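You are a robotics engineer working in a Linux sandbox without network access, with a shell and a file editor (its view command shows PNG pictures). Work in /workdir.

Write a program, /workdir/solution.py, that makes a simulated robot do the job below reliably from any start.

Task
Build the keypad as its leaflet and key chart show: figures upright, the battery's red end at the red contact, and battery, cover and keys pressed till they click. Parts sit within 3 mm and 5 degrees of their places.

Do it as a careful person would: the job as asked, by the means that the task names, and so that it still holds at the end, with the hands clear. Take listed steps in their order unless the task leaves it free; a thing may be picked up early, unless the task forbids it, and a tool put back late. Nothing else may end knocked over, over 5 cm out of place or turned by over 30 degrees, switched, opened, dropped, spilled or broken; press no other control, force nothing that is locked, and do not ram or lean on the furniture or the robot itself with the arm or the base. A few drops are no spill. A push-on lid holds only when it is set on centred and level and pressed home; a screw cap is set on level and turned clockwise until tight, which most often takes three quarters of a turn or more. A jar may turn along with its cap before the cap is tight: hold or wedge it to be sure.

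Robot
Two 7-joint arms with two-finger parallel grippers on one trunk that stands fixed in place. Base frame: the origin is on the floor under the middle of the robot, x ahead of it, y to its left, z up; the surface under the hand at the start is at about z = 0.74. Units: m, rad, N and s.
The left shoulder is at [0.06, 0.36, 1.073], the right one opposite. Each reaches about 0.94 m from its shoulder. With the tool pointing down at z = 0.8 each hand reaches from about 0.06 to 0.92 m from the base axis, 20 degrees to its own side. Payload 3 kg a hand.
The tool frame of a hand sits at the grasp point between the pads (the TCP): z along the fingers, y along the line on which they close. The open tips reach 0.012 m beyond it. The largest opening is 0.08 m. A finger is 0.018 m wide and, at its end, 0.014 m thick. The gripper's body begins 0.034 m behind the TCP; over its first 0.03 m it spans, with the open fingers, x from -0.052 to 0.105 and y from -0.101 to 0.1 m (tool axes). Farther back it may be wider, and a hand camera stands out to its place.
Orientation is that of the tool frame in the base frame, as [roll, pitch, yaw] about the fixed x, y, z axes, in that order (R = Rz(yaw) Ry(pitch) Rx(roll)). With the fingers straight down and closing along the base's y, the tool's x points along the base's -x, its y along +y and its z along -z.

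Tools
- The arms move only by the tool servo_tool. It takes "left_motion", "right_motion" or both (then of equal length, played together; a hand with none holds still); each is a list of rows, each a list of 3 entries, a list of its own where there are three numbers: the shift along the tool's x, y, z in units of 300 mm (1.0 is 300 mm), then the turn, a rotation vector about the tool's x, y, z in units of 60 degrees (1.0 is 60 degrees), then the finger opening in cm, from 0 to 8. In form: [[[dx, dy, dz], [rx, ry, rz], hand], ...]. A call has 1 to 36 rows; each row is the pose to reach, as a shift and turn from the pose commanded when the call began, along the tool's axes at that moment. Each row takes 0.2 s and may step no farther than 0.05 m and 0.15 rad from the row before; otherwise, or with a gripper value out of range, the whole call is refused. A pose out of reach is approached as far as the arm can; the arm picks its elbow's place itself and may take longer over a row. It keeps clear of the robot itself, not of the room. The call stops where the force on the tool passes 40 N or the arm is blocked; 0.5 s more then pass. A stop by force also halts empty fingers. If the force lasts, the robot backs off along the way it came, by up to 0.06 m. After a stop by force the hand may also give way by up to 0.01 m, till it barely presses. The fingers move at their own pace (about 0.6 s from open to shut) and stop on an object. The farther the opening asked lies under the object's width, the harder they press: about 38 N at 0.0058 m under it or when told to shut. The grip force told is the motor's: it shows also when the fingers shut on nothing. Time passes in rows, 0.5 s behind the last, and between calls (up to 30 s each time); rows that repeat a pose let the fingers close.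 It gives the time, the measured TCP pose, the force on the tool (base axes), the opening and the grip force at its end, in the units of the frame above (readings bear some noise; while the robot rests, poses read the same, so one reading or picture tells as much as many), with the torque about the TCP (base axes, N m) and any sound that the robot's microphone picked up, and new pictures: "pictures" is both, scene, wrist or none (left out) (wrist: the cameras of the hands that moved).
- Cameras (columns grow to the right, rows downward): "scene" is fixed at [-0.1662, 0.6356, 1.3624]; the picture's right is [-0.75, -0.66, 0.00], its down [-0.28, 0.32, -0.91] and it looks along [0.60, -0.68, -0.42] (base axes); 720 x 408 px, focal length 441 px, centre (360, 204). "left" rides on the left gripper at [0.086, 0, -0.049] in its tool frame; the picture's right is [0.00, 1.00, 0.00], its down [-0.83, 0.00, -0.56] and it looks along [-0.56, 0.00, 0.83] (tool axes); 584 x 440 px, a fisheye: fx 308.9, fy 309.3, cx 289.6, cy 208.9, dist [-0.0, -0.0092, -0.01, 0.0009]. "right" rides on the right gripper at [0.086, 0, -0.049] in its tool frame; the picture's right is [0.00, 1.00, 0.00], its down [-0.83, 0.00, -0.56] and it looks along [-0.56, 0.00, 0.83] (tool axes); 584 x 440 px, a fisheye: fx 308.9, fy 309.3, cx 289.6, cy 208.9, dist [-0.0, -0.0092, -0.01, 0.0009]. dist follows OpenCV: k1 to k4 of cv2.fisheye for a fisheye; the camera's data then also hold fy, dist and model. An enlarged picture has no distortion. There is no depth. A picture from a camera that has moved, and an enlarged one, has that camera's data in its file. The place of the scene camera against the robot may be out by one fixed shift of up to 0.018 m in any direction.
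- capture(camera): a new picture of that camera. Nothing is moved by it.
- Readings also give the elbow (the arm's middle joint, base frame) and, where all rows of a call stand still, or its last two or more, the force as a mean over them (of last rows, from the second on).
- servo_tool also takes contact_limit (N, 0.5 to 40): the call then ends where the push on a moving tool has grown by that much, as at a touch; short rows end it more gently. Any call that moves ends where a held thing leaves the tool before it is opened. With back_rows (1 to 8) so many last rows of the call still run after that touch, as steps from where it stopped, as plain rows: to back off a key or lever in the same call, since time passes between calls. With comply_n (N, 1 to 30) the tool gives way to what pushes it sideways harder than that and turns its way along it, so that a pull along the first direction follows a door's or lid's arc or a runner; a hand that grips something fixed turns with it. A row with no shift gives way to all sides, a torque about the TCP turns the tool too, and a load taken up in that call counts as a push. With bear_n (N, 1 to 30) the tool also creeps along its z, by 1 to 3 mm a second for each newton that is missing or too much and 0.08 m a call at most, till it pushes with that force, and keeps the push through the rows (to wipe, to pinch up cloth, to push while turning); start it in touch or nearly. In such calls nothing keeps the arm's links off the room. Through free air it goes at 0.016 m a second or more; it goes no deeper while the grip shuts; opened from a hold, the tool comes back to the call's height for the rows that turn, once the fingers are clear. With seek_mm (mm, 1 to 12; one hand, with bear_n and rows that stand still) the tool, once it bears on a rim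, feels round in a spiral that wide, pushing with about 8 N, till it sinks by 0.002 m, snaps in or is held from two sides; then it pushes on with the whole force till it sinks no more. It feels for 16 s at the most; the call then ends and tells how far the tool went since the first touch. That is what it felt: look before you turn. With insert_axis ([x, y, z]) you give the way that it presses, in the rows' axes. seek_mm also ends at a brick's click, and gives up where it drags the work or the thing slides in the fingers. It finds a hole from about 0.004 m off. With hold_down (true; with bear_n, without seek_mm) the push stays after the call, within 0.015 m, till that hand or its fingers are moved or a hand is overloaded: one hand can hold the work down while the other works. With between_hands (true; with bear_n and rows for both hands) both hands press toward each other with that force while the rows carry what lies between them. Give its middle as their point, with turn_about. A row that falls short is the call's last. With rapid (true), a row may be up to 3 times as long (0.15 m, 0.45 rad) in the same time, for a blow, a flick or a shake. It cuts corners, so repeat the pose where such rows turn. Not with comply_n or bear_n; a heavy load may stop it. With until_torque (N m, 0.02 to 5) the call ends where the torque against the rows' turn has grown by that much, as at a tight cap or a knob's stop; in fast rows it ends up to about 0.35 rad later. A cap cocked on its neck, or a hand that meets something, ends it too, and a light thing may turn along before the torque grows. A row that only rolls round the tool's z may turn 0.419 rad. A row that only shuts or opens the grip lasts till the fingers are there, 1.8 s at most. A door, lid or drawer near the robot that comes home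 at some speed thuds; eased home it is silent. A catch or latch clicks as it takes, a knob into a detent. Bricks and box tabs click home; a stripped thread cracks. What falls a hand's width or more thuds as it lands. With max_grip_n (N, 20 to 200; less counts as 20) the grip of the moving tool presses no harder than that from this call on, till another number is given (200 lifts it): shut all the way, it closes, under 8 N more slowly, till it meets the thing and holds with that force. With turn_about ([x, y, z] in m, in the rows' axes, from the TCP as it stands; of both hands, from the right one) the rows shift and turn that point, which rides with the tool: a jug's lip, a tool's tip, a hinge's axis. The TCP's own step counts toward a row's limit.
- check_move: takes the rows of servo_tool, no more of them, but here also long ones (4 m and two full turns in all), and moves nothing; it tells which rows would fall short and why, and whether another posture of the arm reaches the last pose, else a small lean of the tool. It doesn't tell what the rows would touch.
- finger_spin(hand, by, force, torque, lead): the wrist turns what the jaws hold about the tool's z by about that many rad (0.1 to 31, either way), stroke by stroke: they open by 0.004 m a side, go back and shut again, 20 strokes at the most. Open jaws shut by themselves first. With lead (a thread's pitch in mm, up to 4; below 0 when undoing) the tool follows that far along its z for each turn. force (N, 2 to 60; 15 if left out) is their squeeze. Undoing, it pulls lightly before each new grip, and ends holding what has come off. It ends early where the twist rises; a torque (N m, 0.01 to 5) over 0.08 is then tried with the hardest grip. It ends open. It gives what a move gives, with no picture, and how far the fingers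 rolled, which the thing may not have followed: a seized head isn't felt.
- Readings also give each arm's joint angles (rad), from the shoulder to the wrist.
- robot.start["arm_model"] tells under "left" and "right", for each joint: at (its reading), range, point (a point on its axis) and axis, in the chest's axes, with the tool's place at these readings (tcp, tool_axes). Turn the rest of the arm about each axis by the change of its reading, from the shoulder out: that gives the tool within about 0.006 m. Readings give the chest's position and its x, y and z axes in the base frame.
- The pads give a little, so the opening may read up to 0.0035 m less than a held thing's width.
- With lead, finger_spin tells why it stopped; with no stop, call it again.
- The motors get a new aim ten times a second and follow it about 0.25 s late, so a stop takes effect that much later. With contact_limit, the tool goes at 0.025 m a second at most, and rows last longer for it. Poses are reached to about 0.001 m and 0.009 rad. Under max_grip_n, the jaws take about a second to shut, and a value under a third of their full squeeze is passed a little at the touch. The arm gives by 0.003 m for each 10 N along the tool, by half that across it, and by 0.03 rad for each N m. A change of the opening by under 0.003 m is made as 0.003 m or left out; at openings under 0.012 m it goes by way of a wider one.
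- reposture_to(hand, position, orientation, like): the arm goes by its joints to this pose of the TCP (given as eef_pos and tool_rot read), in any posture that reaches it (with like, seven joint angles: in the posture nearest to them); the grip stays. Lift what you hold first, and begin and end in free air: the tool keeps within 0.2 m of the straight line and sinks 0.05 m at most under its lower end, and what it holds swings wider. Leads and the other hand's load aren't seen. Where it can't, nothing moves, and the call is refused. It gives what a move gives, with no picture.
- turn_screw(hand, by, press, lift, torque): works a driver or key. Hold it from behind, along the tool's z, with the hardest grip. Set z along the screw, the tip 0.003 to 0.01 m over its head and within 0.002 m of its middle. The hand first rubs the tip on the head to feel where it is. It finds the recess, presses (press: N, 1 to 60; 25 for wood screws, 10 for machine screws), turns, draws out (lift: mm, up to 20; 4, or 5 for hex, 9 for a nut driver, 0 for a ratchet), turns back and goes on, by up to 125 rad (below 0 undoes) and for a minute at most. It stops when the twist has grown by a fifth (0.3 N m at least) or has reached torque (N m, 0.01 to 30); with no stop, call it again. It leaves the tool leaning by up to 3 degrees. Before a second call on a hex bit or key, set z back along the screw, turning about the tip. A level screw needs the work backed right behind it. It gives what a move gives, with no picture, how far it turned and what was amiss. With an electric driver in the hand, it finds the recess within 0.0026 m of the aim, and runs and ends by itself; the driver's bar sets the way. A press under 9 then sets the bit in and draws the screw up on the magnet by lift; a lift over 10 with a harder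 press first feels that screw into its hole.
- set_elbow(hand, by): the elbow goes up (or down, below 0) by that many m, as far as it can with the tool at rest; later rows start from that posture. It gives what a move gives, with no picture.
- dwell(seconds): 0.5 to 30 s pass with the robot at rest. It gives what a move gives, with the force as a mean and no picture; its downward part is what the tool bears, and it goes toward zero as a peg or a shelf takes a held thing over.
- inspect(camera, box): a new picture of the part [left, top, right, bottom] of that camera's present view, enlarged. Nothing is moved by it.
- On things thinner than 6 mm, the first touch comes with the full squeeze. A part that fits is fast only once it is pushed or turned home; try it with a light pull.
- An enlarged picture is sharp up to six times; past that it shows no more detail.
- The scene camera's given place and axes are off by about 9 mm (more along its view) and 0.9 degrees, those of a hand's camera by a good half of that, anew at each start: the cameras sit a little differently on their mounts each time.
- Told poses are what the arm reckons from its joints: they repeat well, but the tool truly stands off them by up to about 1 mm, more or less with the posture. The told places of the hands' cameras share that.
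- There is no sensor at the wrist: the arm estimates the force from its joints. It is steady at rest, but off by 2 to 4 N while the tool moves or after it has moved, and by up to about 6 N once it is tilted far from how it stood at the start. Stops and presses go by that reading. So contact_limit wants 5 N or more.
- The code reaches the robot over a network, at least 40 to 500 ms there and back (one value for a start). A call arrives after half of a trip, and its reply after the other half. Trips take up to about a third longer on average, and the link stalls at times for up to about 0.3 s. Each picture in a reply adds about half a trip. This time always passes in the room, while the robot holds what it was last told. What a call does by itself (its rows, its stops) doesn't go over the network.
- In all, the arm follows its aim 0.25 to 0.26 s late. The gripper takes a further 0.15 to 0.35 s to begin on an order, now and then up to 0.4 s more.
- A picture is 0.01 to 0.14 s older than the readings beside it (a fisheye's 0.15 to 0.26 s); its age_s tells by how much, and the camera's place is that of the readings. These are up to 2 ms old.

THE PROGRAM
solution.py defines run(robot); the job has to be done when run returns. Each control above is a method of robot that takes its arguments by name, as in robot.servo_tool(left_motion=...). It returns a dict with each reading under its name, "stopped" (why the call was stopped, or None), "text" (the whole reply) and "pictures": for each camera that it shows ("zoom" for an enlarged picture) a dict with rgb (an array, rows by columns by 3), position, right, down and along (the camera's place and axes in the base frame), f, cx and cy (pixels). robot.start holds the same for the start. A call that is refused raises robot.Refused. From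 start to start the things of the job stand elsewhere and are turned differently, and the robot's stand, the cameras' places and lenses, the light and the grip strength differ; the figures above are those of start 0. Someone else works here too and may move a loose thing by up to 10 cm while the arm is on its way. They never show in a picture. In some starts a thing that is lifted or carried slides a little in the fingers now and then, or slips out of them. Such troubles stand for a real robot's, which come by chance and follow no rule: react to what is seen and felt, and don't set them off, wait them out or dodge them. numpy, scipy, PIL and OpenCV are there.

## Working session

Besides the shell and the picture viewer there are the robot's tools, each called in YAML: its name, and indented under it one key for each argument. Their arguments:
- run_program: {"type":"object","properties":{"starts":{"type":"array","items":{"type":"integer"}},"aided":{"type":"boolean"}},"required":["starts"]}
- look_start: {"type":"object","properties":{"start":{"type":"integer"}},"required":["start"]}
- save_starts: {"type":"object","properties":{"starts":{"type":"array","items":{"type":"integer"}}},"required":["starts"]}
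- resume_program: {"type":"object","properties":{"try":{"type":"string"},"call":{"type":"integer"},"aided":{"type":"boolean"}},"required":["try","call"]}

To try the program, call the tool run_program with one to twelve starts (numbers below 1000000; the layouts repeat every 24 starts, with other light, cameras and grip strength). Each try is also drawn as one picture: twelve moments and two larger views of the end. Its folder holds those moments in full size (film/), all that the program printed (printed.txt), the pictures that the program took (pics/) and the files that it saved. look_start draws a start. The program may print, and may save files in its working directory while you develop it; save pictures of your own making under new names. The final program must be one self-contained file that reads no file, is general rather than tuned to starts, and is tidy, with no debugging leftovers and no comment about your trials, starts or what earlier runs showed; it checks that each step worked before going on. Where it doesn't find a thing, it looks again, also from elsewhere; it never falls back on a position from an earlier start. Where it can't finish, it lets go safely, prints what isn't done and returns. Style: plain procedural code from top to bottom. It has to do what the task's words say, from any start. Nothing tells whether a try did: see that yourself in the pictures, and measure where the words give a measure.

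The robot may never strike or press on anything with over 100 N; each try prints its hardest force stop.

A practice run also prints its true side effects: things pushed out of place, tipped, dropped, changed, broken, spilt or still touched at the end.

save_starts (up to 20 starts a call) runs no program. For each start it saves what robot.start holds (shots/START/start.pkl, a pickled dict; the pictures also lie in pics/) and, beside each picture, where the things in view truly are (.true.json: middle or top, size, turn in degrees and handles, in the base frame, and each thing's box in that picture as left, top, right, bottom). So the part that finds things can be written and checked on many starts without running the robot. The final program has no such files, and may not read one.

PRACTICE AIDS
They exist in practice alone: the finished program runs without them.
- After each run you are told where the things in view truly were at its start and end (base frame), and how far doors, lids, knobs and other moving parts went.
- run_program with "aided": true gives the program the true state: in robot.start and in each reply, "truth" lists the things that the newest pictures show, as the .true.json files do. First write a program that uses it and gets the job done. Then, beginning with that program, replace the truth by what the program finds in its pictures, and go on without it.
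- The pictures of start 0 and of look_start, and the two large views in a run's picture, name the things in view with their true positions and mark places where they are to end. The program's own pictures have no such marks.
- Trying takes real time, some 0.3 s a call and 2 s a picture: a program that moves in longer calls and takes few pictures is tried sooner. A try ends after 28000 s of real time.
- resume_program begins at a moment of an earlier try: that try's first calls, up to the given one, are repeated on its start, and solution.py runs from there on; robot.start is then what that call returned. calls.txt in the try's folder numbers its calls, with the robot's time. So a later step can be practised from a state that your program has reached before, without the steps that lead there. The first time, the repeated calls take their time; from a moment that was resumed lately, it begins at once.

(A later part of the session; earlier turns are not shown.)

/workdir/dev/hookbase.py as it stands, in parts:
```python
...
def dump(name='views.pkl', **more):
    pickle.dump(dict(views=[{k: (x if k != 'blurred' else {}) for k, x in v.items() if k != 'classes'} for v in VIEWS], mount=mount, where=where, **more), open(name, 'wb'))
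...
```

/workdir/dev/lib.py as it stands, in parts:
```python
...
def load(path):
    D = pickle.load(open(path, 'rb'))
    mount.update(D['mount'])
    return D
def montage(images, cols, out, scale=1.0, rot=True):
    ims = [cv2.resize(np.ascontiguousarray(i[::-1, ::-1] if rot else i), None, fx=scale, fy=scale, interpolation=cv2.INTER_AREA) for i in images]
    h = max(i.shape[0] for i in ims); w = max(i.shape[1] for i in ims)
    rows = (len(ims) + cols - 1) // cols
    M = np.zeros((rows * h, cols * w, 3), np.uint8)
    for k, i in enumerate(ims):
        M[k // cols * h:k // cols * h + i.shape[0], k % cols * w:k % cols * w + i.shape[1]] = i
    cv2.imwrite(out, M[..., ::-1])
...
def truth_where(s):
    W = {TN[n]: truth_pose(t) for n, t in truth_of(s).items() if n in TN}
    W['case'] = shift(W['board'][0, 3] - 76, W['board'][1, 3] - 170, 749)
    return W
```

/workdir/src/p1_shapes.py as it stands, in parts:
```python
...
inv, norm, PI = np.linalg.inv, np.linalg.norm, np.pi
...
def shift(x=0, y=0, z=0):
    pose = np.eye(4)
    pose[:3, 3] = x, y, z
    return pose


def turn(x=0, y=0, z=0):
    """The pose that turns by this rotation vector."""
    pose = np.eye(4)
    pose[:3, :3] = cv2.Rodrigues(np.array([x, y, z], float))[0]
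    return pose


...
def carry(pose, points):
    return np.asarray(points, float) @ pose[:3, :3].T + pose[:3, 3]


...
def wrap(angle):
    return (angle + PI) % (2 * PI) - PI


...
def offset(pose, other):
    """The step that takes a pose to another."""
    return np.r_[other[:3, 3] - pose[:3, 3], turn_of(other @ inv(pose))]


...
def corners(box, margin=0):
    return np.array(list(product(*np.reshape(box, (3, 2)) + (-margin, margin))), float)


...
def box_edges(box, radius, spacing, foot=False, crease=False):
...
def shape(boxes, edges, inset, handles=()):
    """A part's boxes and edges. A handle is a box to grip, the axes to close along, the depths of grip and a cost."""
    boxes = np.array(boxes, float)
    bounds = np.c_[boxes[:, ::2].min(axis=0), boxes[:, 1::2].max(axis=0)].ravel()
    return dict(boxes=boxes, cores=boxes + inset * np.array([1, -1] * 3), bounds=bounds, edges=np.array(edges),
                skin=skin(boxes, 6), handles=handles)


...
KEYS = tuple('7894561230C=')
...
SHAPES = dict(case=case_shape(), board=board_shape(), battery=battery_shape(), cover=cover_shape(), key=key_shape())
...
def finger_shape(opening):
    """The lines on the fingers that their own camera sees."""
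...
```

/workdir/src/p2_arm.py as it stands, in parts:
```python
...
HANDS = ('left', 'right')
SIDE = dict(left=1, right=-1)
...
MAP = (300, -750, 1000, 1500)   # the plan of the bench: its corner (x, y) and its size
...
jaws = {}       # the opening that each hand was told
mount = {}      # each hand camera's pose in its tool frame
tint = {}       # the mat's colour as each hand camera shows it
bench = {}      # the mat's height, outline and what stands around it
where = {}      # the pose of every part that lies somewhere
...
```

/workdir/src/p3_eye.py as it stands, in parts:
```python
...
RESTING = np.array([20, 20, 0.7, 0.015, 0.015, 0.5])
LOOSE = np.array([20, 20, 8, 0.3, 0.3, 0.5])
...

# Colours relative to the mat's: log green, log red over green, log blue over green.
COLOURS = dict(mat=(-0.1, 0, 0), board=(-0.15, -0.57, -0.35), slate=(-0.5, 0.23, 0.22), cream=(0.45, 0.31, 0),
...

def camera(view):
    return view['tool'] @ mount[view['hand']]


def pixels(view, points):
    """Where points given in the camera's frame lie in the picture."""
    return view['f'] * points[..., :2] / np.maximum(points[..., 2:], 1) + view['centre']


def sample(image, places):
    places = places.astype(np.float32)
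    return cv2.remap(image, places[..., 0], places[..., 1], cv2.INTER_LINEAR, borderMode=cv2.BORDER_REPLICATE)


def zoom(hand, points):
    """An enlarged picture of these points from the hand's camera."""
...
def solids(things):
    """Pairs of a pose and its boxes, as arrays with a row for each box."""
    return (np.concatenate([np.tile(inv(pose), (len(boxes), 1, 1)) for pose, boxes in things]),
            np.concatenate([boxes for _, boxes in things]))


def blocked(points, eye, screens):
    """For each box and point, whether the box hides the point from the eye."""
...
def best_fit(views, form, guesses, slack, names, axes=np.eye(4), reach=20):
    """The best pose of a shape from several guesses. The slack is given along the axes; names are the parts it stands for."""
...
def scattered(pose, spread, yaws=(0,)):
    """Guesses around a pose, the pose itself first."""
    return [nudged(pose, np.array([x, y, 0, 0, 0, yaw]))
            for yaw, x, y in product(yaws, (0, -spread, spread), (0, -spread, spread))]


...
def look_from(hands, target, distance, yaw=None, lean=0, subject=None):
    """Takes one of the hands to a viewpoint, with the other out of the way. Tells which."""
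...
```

```bash
cd /workdir; python3 - <<'EOF'
s=open('src/p3_eye.py').read()
a=s.index("# Colours relative"); b=s.index("\n\ndef camera")
s=s[:a].rstrip('\n')+'\n'+s[b:]
open('src/p3_eye.py','w').write(s)
EOF
cat > src/p4_survey.py <<'EOF'


# ---------------------------------------------------------------------------- finding the parts

# Colours relative to the mat's: log green, log red over green, log blue over green.
COLOURS = dict(mat=(-0.1, 0, 0), board=(-0.15, -0.57, -0.35), slate=(-0.5, 0.23, 0.19), cream=(0.45, 0.3, 0),
               white=(0.45, 0.29, 0.095), pink=(0, 0.68, 0.16), mint=(0.4, -0.13, -0.06), red=(-0.55, 1.25, 0),
               tan=(0.1, 0.8, -0.55), blue=(-0.1, -0.35, 0.7))
CELL = 2
GRID = np.dstack(np.meshgrid(MAP[0] + np.arange(0, MAP[2], CELL), MAP[1] + np.arange(0, MAP[3], CELL), indexing='ij'))


def disc(radius):
    return cv2.getStructuringElement(cv2.MORPH_ELLIPSE, (2 * int(radius) + 1,) * 2)


def tones(view):
    logs = np.log(cv2.GaussianBlur(view['rgb'].astype(np.float32), (0, 0), 1) + 2)
    return np.dstack([logs[..., 1], logs[..., 0] - logs[..., 1], logs[..., 2] - logs[..., 1]])


def coloured(view, *colours):
    """The pixels that are of one of these colours."""
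    if 'colours' not in view:
        relative = (tones(view) - tint[view['hand']]).astype(np.float32)
        view['colours'] = np.argmin([norm((relative - tone) * (0.2, 1, 1), axis=2) for tone in COLOURS.values()], axis=0)
    return np.isin(view['colours'], [list(COLOURS).index(colour) for colour in colours])


def covered(view, things):
    """The pixels that these things take up."""
    height, width = view['rgb'].shape[:2]
    places = np.dstack(np.meshgrid(np.arange(1.5, width, 4), np.arange(1.5, height, 4)))
    rays = np.dstack([(places - view['centre']) / view['f'], np.ones(places.shape[:2])]).reshape(-1, 3)
    mask = blocked(carry(camera(view), 2000 * rays), camera(view)[:3, 3], solids(things)).any(axis=0)
    return cv2.dilate(cv2.resize(np.uint8(mask).reshape(places.shape[:2]), (width, height)), disc(3)) > 0


def flatten(view, image, z):
    """An image of the view laid out on the plan at this height; zero where the view does not reach."""
    places = pixels(view, carry(inv(camera(view)), np.dstack([GRID, z + 0 * GRID[..., 0]]))).astype(np.float32)
    return cv2.remap(np.float32(image), places[..., 0], places[..., 1], cv2.INTER_LINEAR)


def share(views, masks, z, least=1):
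    """For each cell of the plan, the share of the views onto it in which it lies in the mask."""
    hits = sum(flatten(view, mask & view['open'], z) for view, mask in zip(views, masks))
    return hits / np.maximum(sum(flatten(view, view['open'], z) for view in views), least)


def survey(swing):
    """Wide views of the bench from both hands."""
    views = []
    for hand in HANDS:
        jaws[hand], target = 80, np.array([740, 200 * SIDE[hand], bench['level']])
        for yaw in (1.3, 0, -1.5, -2.8):
            look_from([hand], target, 420, (yaw + swing) * SIDE[hand])
            views.append(zoom(hand, carry(shift(*target), corners((-400, 400, -400, 400, 0, 0)))))
    return views


def learn_camera(hand, views):
    """A first measure of the camera's mount, from the fingers, and the mat's colour as this camera shows it."""
    guesses = [shift(*step) for step in product((0, -5, 5, -10, 10), repeat=3)]
    still = [dict(view, tool=np.eye(4), hands=[(shift(z=-500), np.zeros((1, 6)))]) for view in views]
    pose, _ = best_fit(still, finger_shape(views[0]['opening']), guesses, np.repeat([20, 0.002], 3), list(where))
    mount[hand] = inv(pose) @ mount[hand]
    middle = (abs(GRID - (720, 0)) < (150, 250)).all(axis=2)
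    samples = np.vstack([flatten(view, tones(view), bench['level'])[middle] for view in views])
    samples = samples[samples[:, 0] > 2]
    tone = np.median(samples[samples[:, 1] < np.median(samples[:, 1])], axis=0)
    for _ in range(3):
        tone = np.median(samples[norm((samples - tone)[:, 1:], axis=1) < 0.08], axis=0)
    tint[hand] = tone


def rough_poses(views, name, colours, z):
    """The likeliest poses of a big part, as rectangles of its colours at this height."""
    plan = cv2.resize(share(views, [coloured(view, *colours) for view in views], z, 2), None, fx=0.5, fy=0.5,
                      interpolation=cv2.INTER_AREA)
    half, yaws = SHAPES[name]['bounds'][1:4:2], np.arange(36) * PI / 36
    around = 2 * CELL * np.dstack(np.mgrid[-30:31, -30:31])
    scores = []
    for yaw in yaws:
        outside = (abs(around @ turn(z=yaw)[:2, :2]) - half).max(axis=2)
        inner, rim = outside < 0, (outside > 4) & (outside < 20)
        scores.append(cv2.filter2D(plan, -1, inner / inner.sum() - rim / rim.sum()))
    scores, poses = np.array(scores), []
    for _ in range(3):
        k, i, j = np.unravel_index(scores.argmax(), scores.shape)
        if scores[k, i, j] > 0.25:
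            poses.append((scores[k, i, j], shift(*GRID[2 * i, 2 * j] + 1, z) @ turn(z=yaws[k])))
        scores[:, max(i - 15, 0):i + 16, max(j - 15, 0):j + 16] = 0
    return poses
EOF
cat > dev/t7.py <<'EOF'
exec(open('/workdir/dev/lib.py').read())
np.set_printoptions(precision=2, suppress=True, linewidth=200)
PAL = np.array([(0,90,70),(0,255,0),(70,70,110),(240,220,150),(255,255,255),(255,120,200),(120,255,230),(255,0,0),(200,120,0),(0,0,255)], np.uint8)
lying = lambda: where
bench['level'] = 749
ims = []
for s in (1, 4, 15, 20, 21, 9):
    D = load(f'/workdir/runs/016_start{s}/views.pkl'); W = truth_where(s); views = D['views'][:8]
    mount.update(D['first'])
    t0 = time.time()
    for hand in HANDS:
        learn_camera(hand, [v for v in views if v['hand'] == hand])
        print(s, hand, offset(np.eye(4), inv(D['first'][hand]) @ mount[hand])[:3], offset(np.eye(4), inv(D['first'][hand]) @ D['mount'][hand])[:3], tint[hand], time.time() - t0)
    for v in views: v['open'] = ~covered(v, v['hands'])
    for name, cols, dz in (('case', ('cream', 'white'), 22), ('board', ('board',), 11.6), ('cover', ('slate',), 9)):
        print('  ', name, [(round(float(sc), 2), (p[:2, 3] - W[name][:2, 3]), round(np.degrees(wrap(2 * offset(W[name], p)[5]) / 2))) for sc, p in rough_poses(views, name, cols, 749 + dz)], time.time() - t0)
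    if s in (20, 15, 9):
        for k in (1, 2, 5, 7):
            v = views[k]; coloured(v, 'mat'); im = PAL[v['colours']]; im[~v['open']] //= 4; ims.append(im)
montage(ims, 4, '/workdir/dev/m.png', 0.8)
EOF
python3 dev/t7.py
```

```text
1 left [ 0.65  1.94 -2.2 ] [ 0.91  2.18 -2.38] [ 4.65 -0.19 -0.18] 0.9487476348876953
1 right [1.87 5.16 0.76] [2.26 5.44 0.65] [ 4.7  -0.22 -0.18] 1.8777921199798584
   case [(0.71, array([ 3., -4.]), 0), (0.43, array([  31., -576.]), 0), (0.41, array([147., 352.]), 0)] 3.2862284183502197
   board [(0.81, array([-1., -2.]), 0), (0.39, array([-65.,  -2.]), 0), (0.25, array([63.,  2.]), 5)] 3.578547954559326
   cover [(0.87, array([-3.,  1.]), -1), (0.44, array([  1., -63.]), -1), (0.4, array([-3., 65.]), -1)] 3.868048667907715
4 left [-4.88 -5.09  7.1 ] [-5.32 -4.26  6.75] [ 4.68 -0.26 -0.1 ] 0.9084258079528809
4 right [-2.17 -4.59  6.43] [-1.61 -3.84  6.15] [ 4.59 -0.36 -0.03] 1.8209288120269775
   case [(0.77, array([ 1., -2.]), 0), (0.53, array([-147., -754.]), -90), (0.41, array([  33., -582.]), 0)] 3.204441547393799
   board [(0.8, array([-3.,  0.]), 0), (0.37, array([-67.,   4.]), -5), (0.28, array([61.,  4.]), 5)] 3.497744560241699
   cover [(0.86, array([-2.,  0.]), 0), (0.41, array([62.,  0.]), 0), (0.39, array([-66.,   0.]), 0)] 3.806522846221924
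15 left [-3.69  2.19 -8.58] [-3.61  2.07 -8.61] [ 4.68 -0.24 -0.17] 0.9567947387695312
15 right [-0.62 -4.23  7.63] [ 0.41 -4.66  7.83] [ 4.67 -0.22 -0.19] 1.9240424633026123
   case [(0.74, array([-3.,  0.]), 0), (0.43, array([  33., -576.]), 0), (0.39, array([ 269., -112.]), 0)] 3.3823041915893555
   board [(0.75, array([-3., -6.]), 0), (0.34, array([-67.,  -6.]), 0)] 3.688068151473999
   cover [(0.85, array([-2.,  2.]), 0), (0.4, array([62.,  2.]), 0), (0.39, array([-66.,   2.]), 0)] 4.00605034828186
20 left [-0.49  0.95 -6.72] [-0.67  1.5  -6.93] [ 4.63 -0.32 -0.08] 0.9872901439666748
20 right [ 5.63  0.77 -3.01] [ 4.69  0.48 -2.92] [ 4.57 -0.32 -0.09] 1.9702057838439941
   case [(0.73, array([1., 4.]), 0), (0.48, array([-135., -412.]), 0), (0.43, array([-63., -24.]), -90)] 3.4463510513305664
   board [(0.72, array([-3., -2.]), 0), (0.33, array([-67.,  -2.]), 0), (0.27, array([61.,  2.]), 5)] 3.7619001865386963
   cover [(0.85, array([0., 0.]), 0), (0.42, array([ 0., 64.]), 0), (0.38, array([  0., -64.]), 0)] 4.087886333465576
21 left [ 1.9   2.23 -2.17] [ 2.33  2.79 -2.35] [ 4.69 -0.29 -0.13] 1.0128068923950195
21 right [-5.01  4.7  -0.4 ] [-5.85  4.91 -0.38] [ 4.65 -0.33 -0.13] 2.0196309089660645
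   case [(0.76, array([ 1., -2.]), 0), (0.42, array([  33., -578.]), 0), (0.41, array([ 361., -754.]), 0)] 3.4782371520996094
   board [(0.79, array([1., 0.]), 0), (0.37, array([-63.,   0.]), 0)] 3.7904672622680664
   cover [(0.87, array([2., 0.]), 0), (0.41, array([66.,  0.]), 0), (0.41, array([-62.,   0.]), 0)] 4.117373704910278
9 left [  3.48  -7.1  -12.81] [-0.  0. -0.] [ 4.52 -0.29 -0.12] 0.9923427104949951
9 right [-4.88 -3.31  1.79] [-3.66 -4.12  2.19] [ 4.38 -0.29 -0.12] 1.9895784854888916
   case [(0.76, array([1., 0.]), 0), (0.42, array([-63., -20.]), -90), (0.41, array([  37., -576.]), 0)] 3.508300304412842
   board [(0.72, array([-3., -6.]), 0), (0.33, array([-67.,  -6.]), 0)] 3.8221142292022705
   cover [(0.83, array([-3.,  1.]), -2), (0.4, array([-7., 65.]), -2), (0.39, array([  5., -63.]), -2)] 4.1460254192352295
```

View /workdir/dev/m.png

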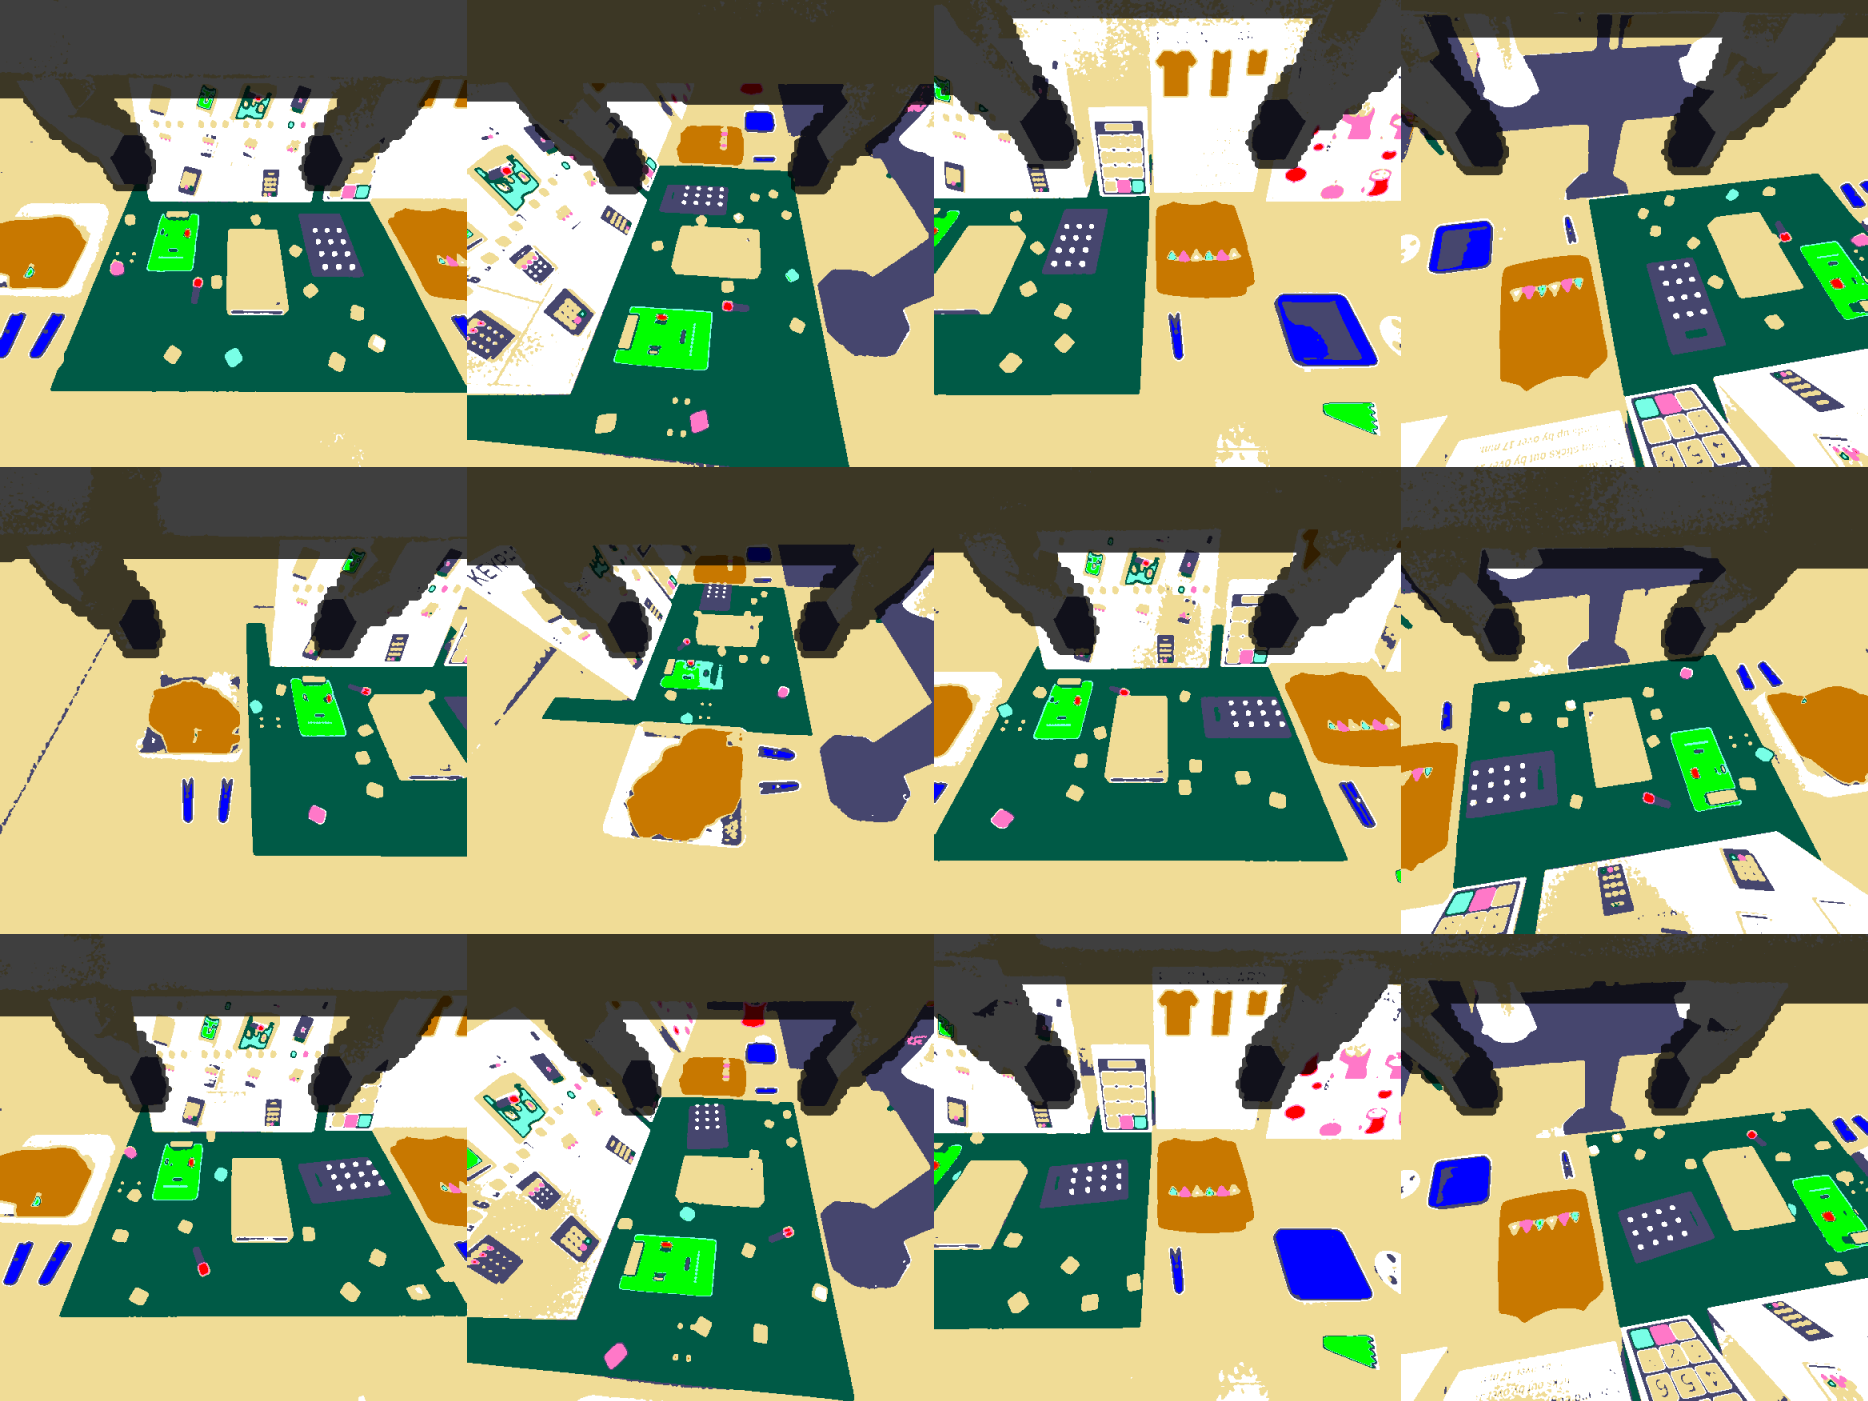

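```bash
cd /workdir; cat > dev/t8.py <<'EOF'
exec(open('/workdir/dev/lib.py').read())
np.set_printoptions(precision=2, suppress=True, linewidth=200)
lying = lambda: where
faces = {k: [] for k in KEYS}; res = []; ims = []
for s in (1, 4, 15, 20, 21, 9):
    D = load(f'/workdir/runs/016_start{s}/views.pkl'); W = truth_where(s); where.clear(); where.update(W)
    for v in D['views']:
        n = v.get('name')
        if n not in KEYS or (s == 9 and v['hand'] == 'left'): continue
        t = D['truth'][n]
        if t['tilt'] > 5 or abs(W[n][2, 3] - 756) > 1.5: ims.append(v['rgb']); continue
        g = W[n].copy(); g[2, 3] = 756.4
        pose, sc = best_fit([v], SHAPES['key'], scattered(g, 2), RESTING, [n], reach=12)
        pose2, sc2 = best_fit([v], SHAPES['key'], [pose], LOOSE, [n], reach=7)
        res.append(np.r_[sc, offset(g, pose)[[0, 1, 2, 5]] * (1, 1, 1, 57.3), sc2, offset(g, pose2) * (1, 1, 1, 57.3, 57.3, 57.3)])
        x, y = np.meshgrid(8.75 - 0.25 * np.arange(71), 9.75 - 0.25 * np.arange(79), indexing='ij')
        px = pixels(v, carry(inv(camera(v)) @ pose, np.dstack([x, y, 7.37 + 0 * x])))
        f = sample(cv2.GaussianBlur(v['rgb'], (0, 0), 1), px).astype(float).mean(axis=2)
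        faces[n].append(f / np.percentile(f, 70))
res = np.array(res); print(len(res), '\nmean', res.mean(0), '\nsd', res.std(0), '\nmin', res.min(0), '\nmax', res.max(0))
pickle.dump(faces, open('/workdir/dev/faces.pkl', 'wb'))
L = []
for r in range(7):
    for k in KEYS:
        f = np.mean(faces[k], axis=0) if r == 6 else faces[k][r] if r < len(faces[k]) else 0 * faces[k][0]
        L.append(np.dstack([np.clip(f * 200, 0, 255).astype(np.uint8)] * 3))
montage(L, 12, '/workdir/dev/m.png', 1.6, rot=False)
for s in (1, 4, 21):
    D = load(f'/workdir/runs/016_start{s}/views.pkl'); ims += [v['rgb'] for v in D['views'] if v.get('name') == 'battery']
montage(ims, 8, '/workdir/dev/m2.png', 0.4)
EOF
python3 dev/t8.py
```

```text
61 
mean [ 0.95 -0.14 -0.3  -0.01 -0.02  0.95 -0.15 -0.31 -0.03  0.16 -0.1  -0.05] 
sd [0.05 0.27 0.48 0.27 0.39 0.05 0.3  0.48 0.54 0.42 0.25 0.43] 
min [ 0.75 -1.09 -1.69 -0.67 -0.87  0.7  -1.04 -1.69 -1.52 -0.89 -0.69 -2.  ] 
max [1.   0.45 0.35 0.48 1.18 1.   0.47 0.35 1.14 2.66 0.32 0.61]
```

View /workdir/dev/m.png

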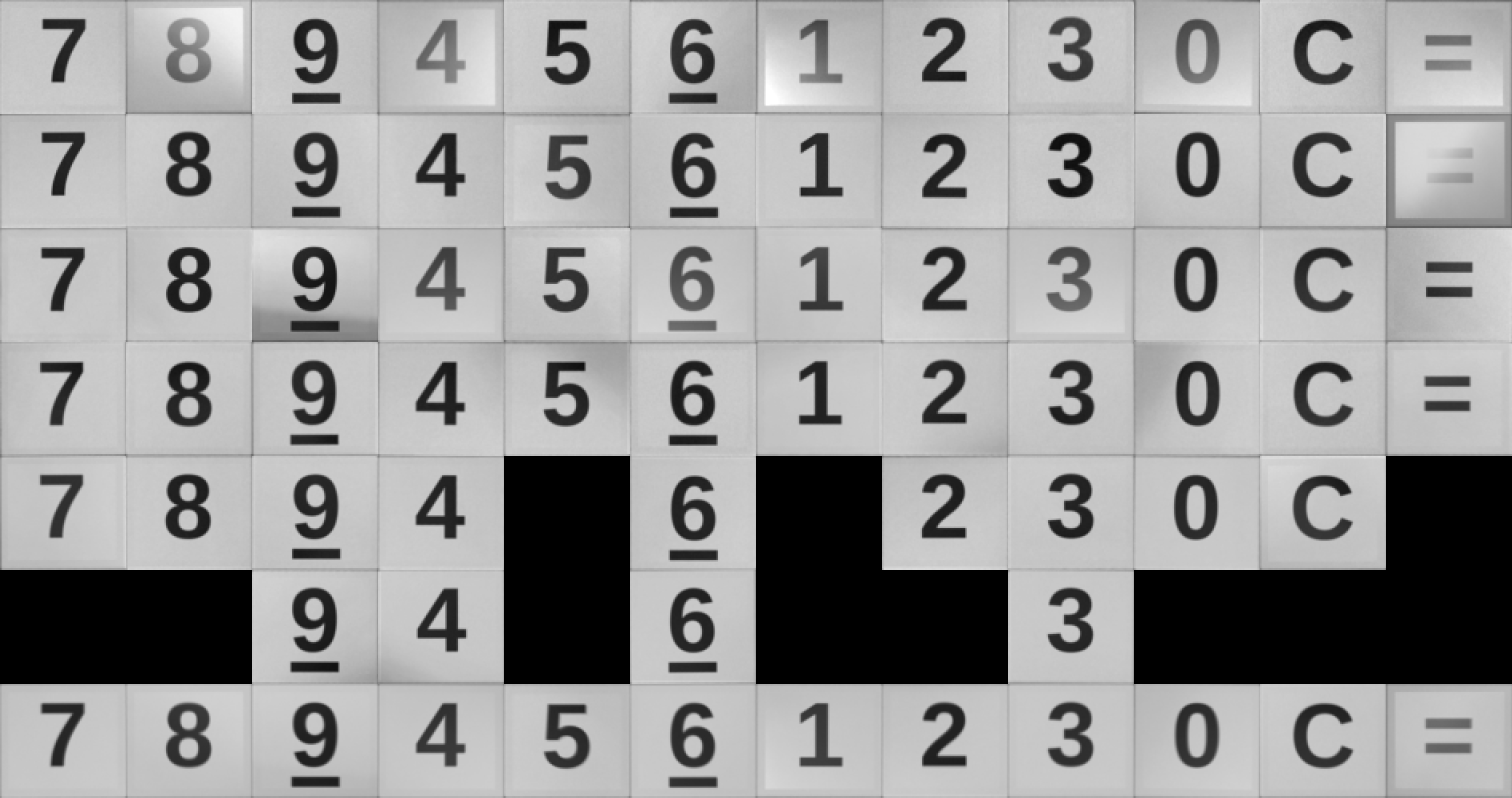

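View /workdir/dev/m2.png

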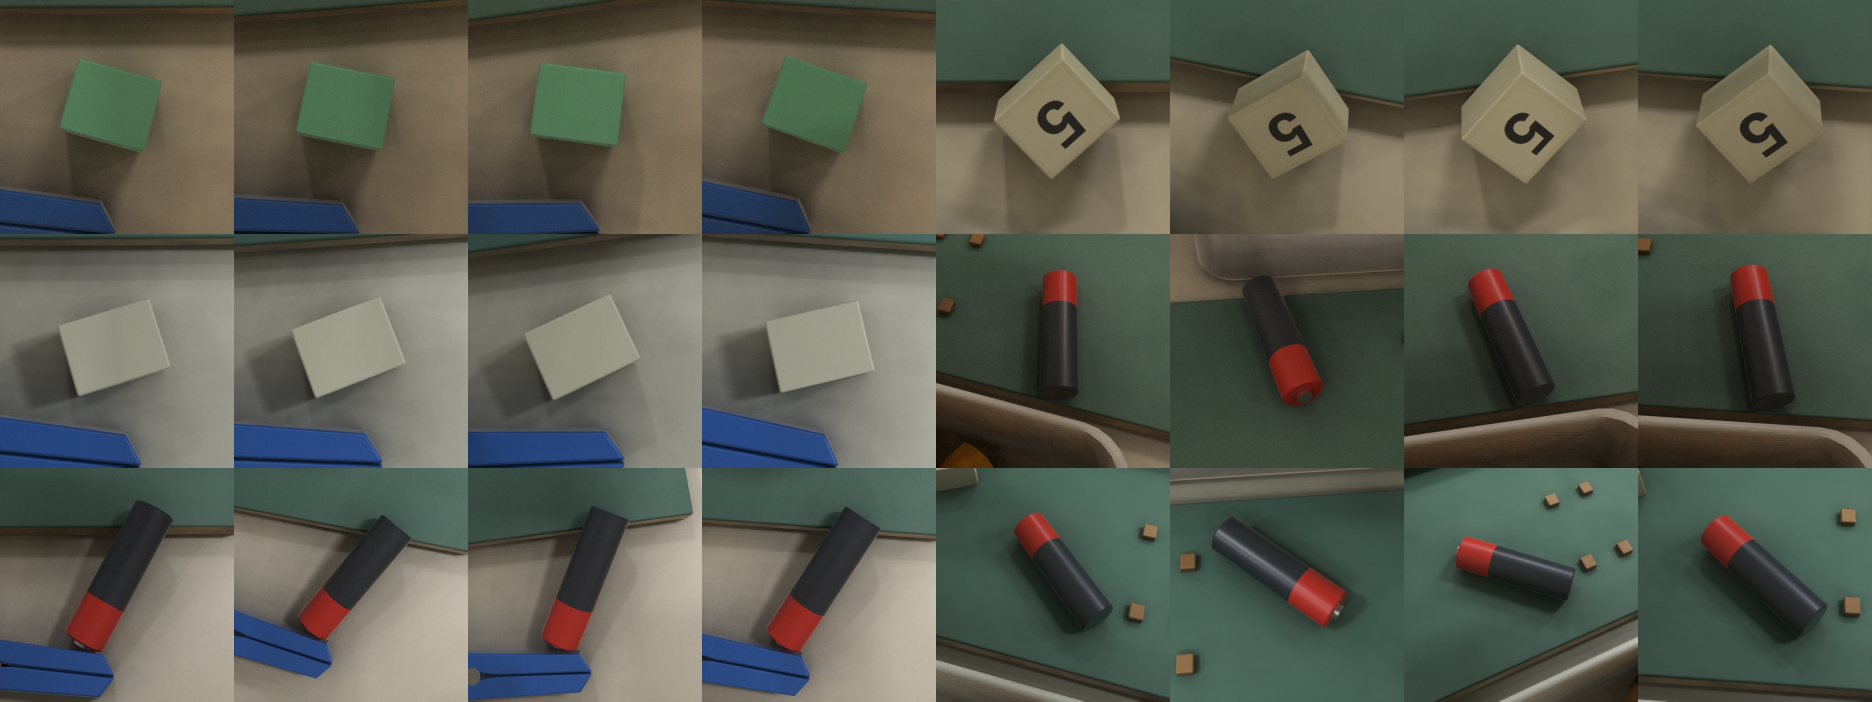

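```bash
cd /workdir; cat > dev/t9.py <<'EOF'
exec(open('/workdir/dev/lib.py').read())
from scipy.optimize import least_squares
np.set_printoptions(precision=2, suppress=True, linewidth=200)
faces = pickle.load(open('/workdir/dev/faces.pkl', 'rb'))
for k in KEYS:
    F = []
    for f in faces[k]:
        f = f.astype(np.float32); ink = 1 - f / cv2.morphologyEx(f, cv2.MORPH_CLOSE, disc(8))
        F.append(ink / np.percentile(ink[10:-10, 10:-10], 96))
    m = cv2.GaussianBlur(np.median(F, axis=0), (0, 0), 0.6)
    x, y = np.meshgrid(0.65 * (11.5 - np.arange(24)), 0.65 * (7.5 - np.arange(16)), indexing='ij')
    b = sample(m, np.dstack([(9.75 - y) * 4, (8.75 - x) * 4])) > 0.5
    print(f"    '{k}': '{np.packbits(b).tobytes().hex()}',")
    if k in '8=': print('\n'.join(''.join('#' if q else '.' for q in r) for r in b))
lying = lambda: where
def bshape(r, red, band, black):
    edges = box_edges((-r, r, red - 5, black + 5, -r, r), r, 3, foot=True)
    for angle in np.arange(16) * PI / 8:
        out, along = np.array([np.cos(angle), 0, np.sin(angle)]), np.array([-np.sin(angle), 0, np.cos(angle)])
        edges.append(np.r_[r * out + (0, band, 0), along, out, out, 0, 1])
        edges.append(np.r_[(r - .8) * out + (0, red + .8, 0), along, out, 0, -1, 0, 0.8, 0])
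        edges.append(np.r_[(r - .8) * out + (0, black - .8, 0), along, out, 0, 1, 0, 0.8, 0])
    return shape([(-7, 7, -25, 25, -7, 7)], edges, 2.3)
ims = []
for s in (1, 15, 20, 21):
    D = load(f'/workdir/runs/016_start{s}/views.pkl'); W = truth_where(s); where.clear(); where.update(W)
    vs = [v for v in D['views'] if v.get('name') == 'battery']
    for hand in HANDS:
        vv = [v for v in vs if v['hand'] == hand]
        if len(vv) < 2: continue
        best = []
        for r, red, band, black in product((6.8, 7, 7.2), (-23.5, -24, -24.5, -25), (-9, -9.5, -10, -10.5, -11), (24, 24.5, 25)):
            if sum(abs(np.array((r, red, band, black)) - (7, -24, -10, 24.5)) > 0.01) > 2: continue
            pose, sc = best_fit(vv, bshape(r, red, band, black), [W['battery']], np.array([20, 20, 8, .3, .001, .5]), ['battery'], axes=W['battery'], reach=10)
            best.append((round(sc, 3), r, red, band, black, (inv(W['battery']) @ pose)[:3, 3].round(2).tolist()))
        best.sort(reverse=True); print(s, hand, len(vv), *best[:3], sep='\n   ')
EOF
python3 dev/t9.py
```

```text
    '7': '0000000000001ff81ff800380030007000e000e001c001c0038003800380070007000700000000000000000000000000',
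    '8': '00000000000007e00ff01c781c381c381c700fe007e01e701c383c381c381c381ff00fe0000000000000000000000000',
................
................
................
.....######.....
....########....
...###...####...
...###....###...
...###....###...
...###...###....
....#######.....
.....######.....
...####..###....
...###....###...
..####....###...
...###....###...
...###....###...
...#########....
....#######.....
................
................
................
................
................
................
    '9': '00000000000007e00ff01e701c381c381c381c381e780ff807b8003800381e700ff007e00000000000003ffc3ffc0000',
    '4': '00000000000000f001f001f003f0077006700e701c70187038703ffc3ffc007000700070000000000000000000000000',
    '5': '0000000000001ff01ff01c001c001c001cc01ff01ff81c380038003808381c381ff00fe0018000000000000000000000',
    '6': '00000000000003e00ff00e701c301c001c001ff01ff01c381c381c381c381e380ff007e00000000000003ffc3ffc0000',
    '1': '00000000000001c007c00fc00dc001c001c001c001c001c001c001c001c001c01ffc1ffc000000000000000000000000',
    '2': '00000000000007e00ff01e781c380038007800f001e003c007800f001e001c001ff81ff8000000000000000000000000',
    '3': '00000000000007e00ff01e781c380038007003e003e001f0003800381c381e780ff007e0000000000000000000000000',
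    '0': '00000000000007e00ff00e701c381c381c381c381c381c381c381c381c380e700ff007e0000000000000000000000000',
    'C': '00000000000003e00ff81ffc3c1e380c700070007000700070007800380e3c1e1ffc0ff8008000000000000000000000',
    '=': '00000000000000000000000000003ff83ff800000000000000003ff83ff8000000000000000000000000000000000000',
................
................
................
................
................
................
................
..###########...
..###########...
................
................
................
................
..###########...
..###########...
................
................
................
................
................
................
................
................
................
1
   left
   4
   (np.float64(0.856), 7, -24.5, -10, 24, [0.25, -0.6, -0.34])
   (np.float64(0.855), 7, -24, -9.5, 24.5, [0.25, -1.1, -0.34])
   (np.float64(0.815), 7, -24.5, -10, 24.5, [0.25, -0.72, -0.46])
15
   right
   4
   (np.float64(0.559), 6.8, -24.5, -10, 24.5, [-0.3, 0.99, 0.24])
   (np.float64(0.555), 6.8, -24, -9.5, 24.5, [-0.31, 0.59, 0.29])
   (np.float64(0.535), 6.8, -24, -9, 24.5, [-0.3, 0.47, 0.28])
20
   right
   4
   (np.float64(0.726), 6.8, -24, -9, 24.5, [-0.37, 0.3, -0.21])
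   (np.float64(0.711), 6.8, -24, -9.5, 24.5, [-0.39, 0.42, -0.21])
   (np.float64(0.685), 6.8, -24.5, -10, 24.5, [-0.38, 0.82, -0.22])
21
   left
   4
   (np.float64(0.721), 7, -24, -9.5, 24.5, [0.3, 0.28, -1.16])
   (np.float64(0.721), 7, -24.5, -10, 24, [0.31, 0.78, -1.16])
   (np.float64(0.68), 7, -24, -9, 25, [0.3, -0.1, -1.2])
```

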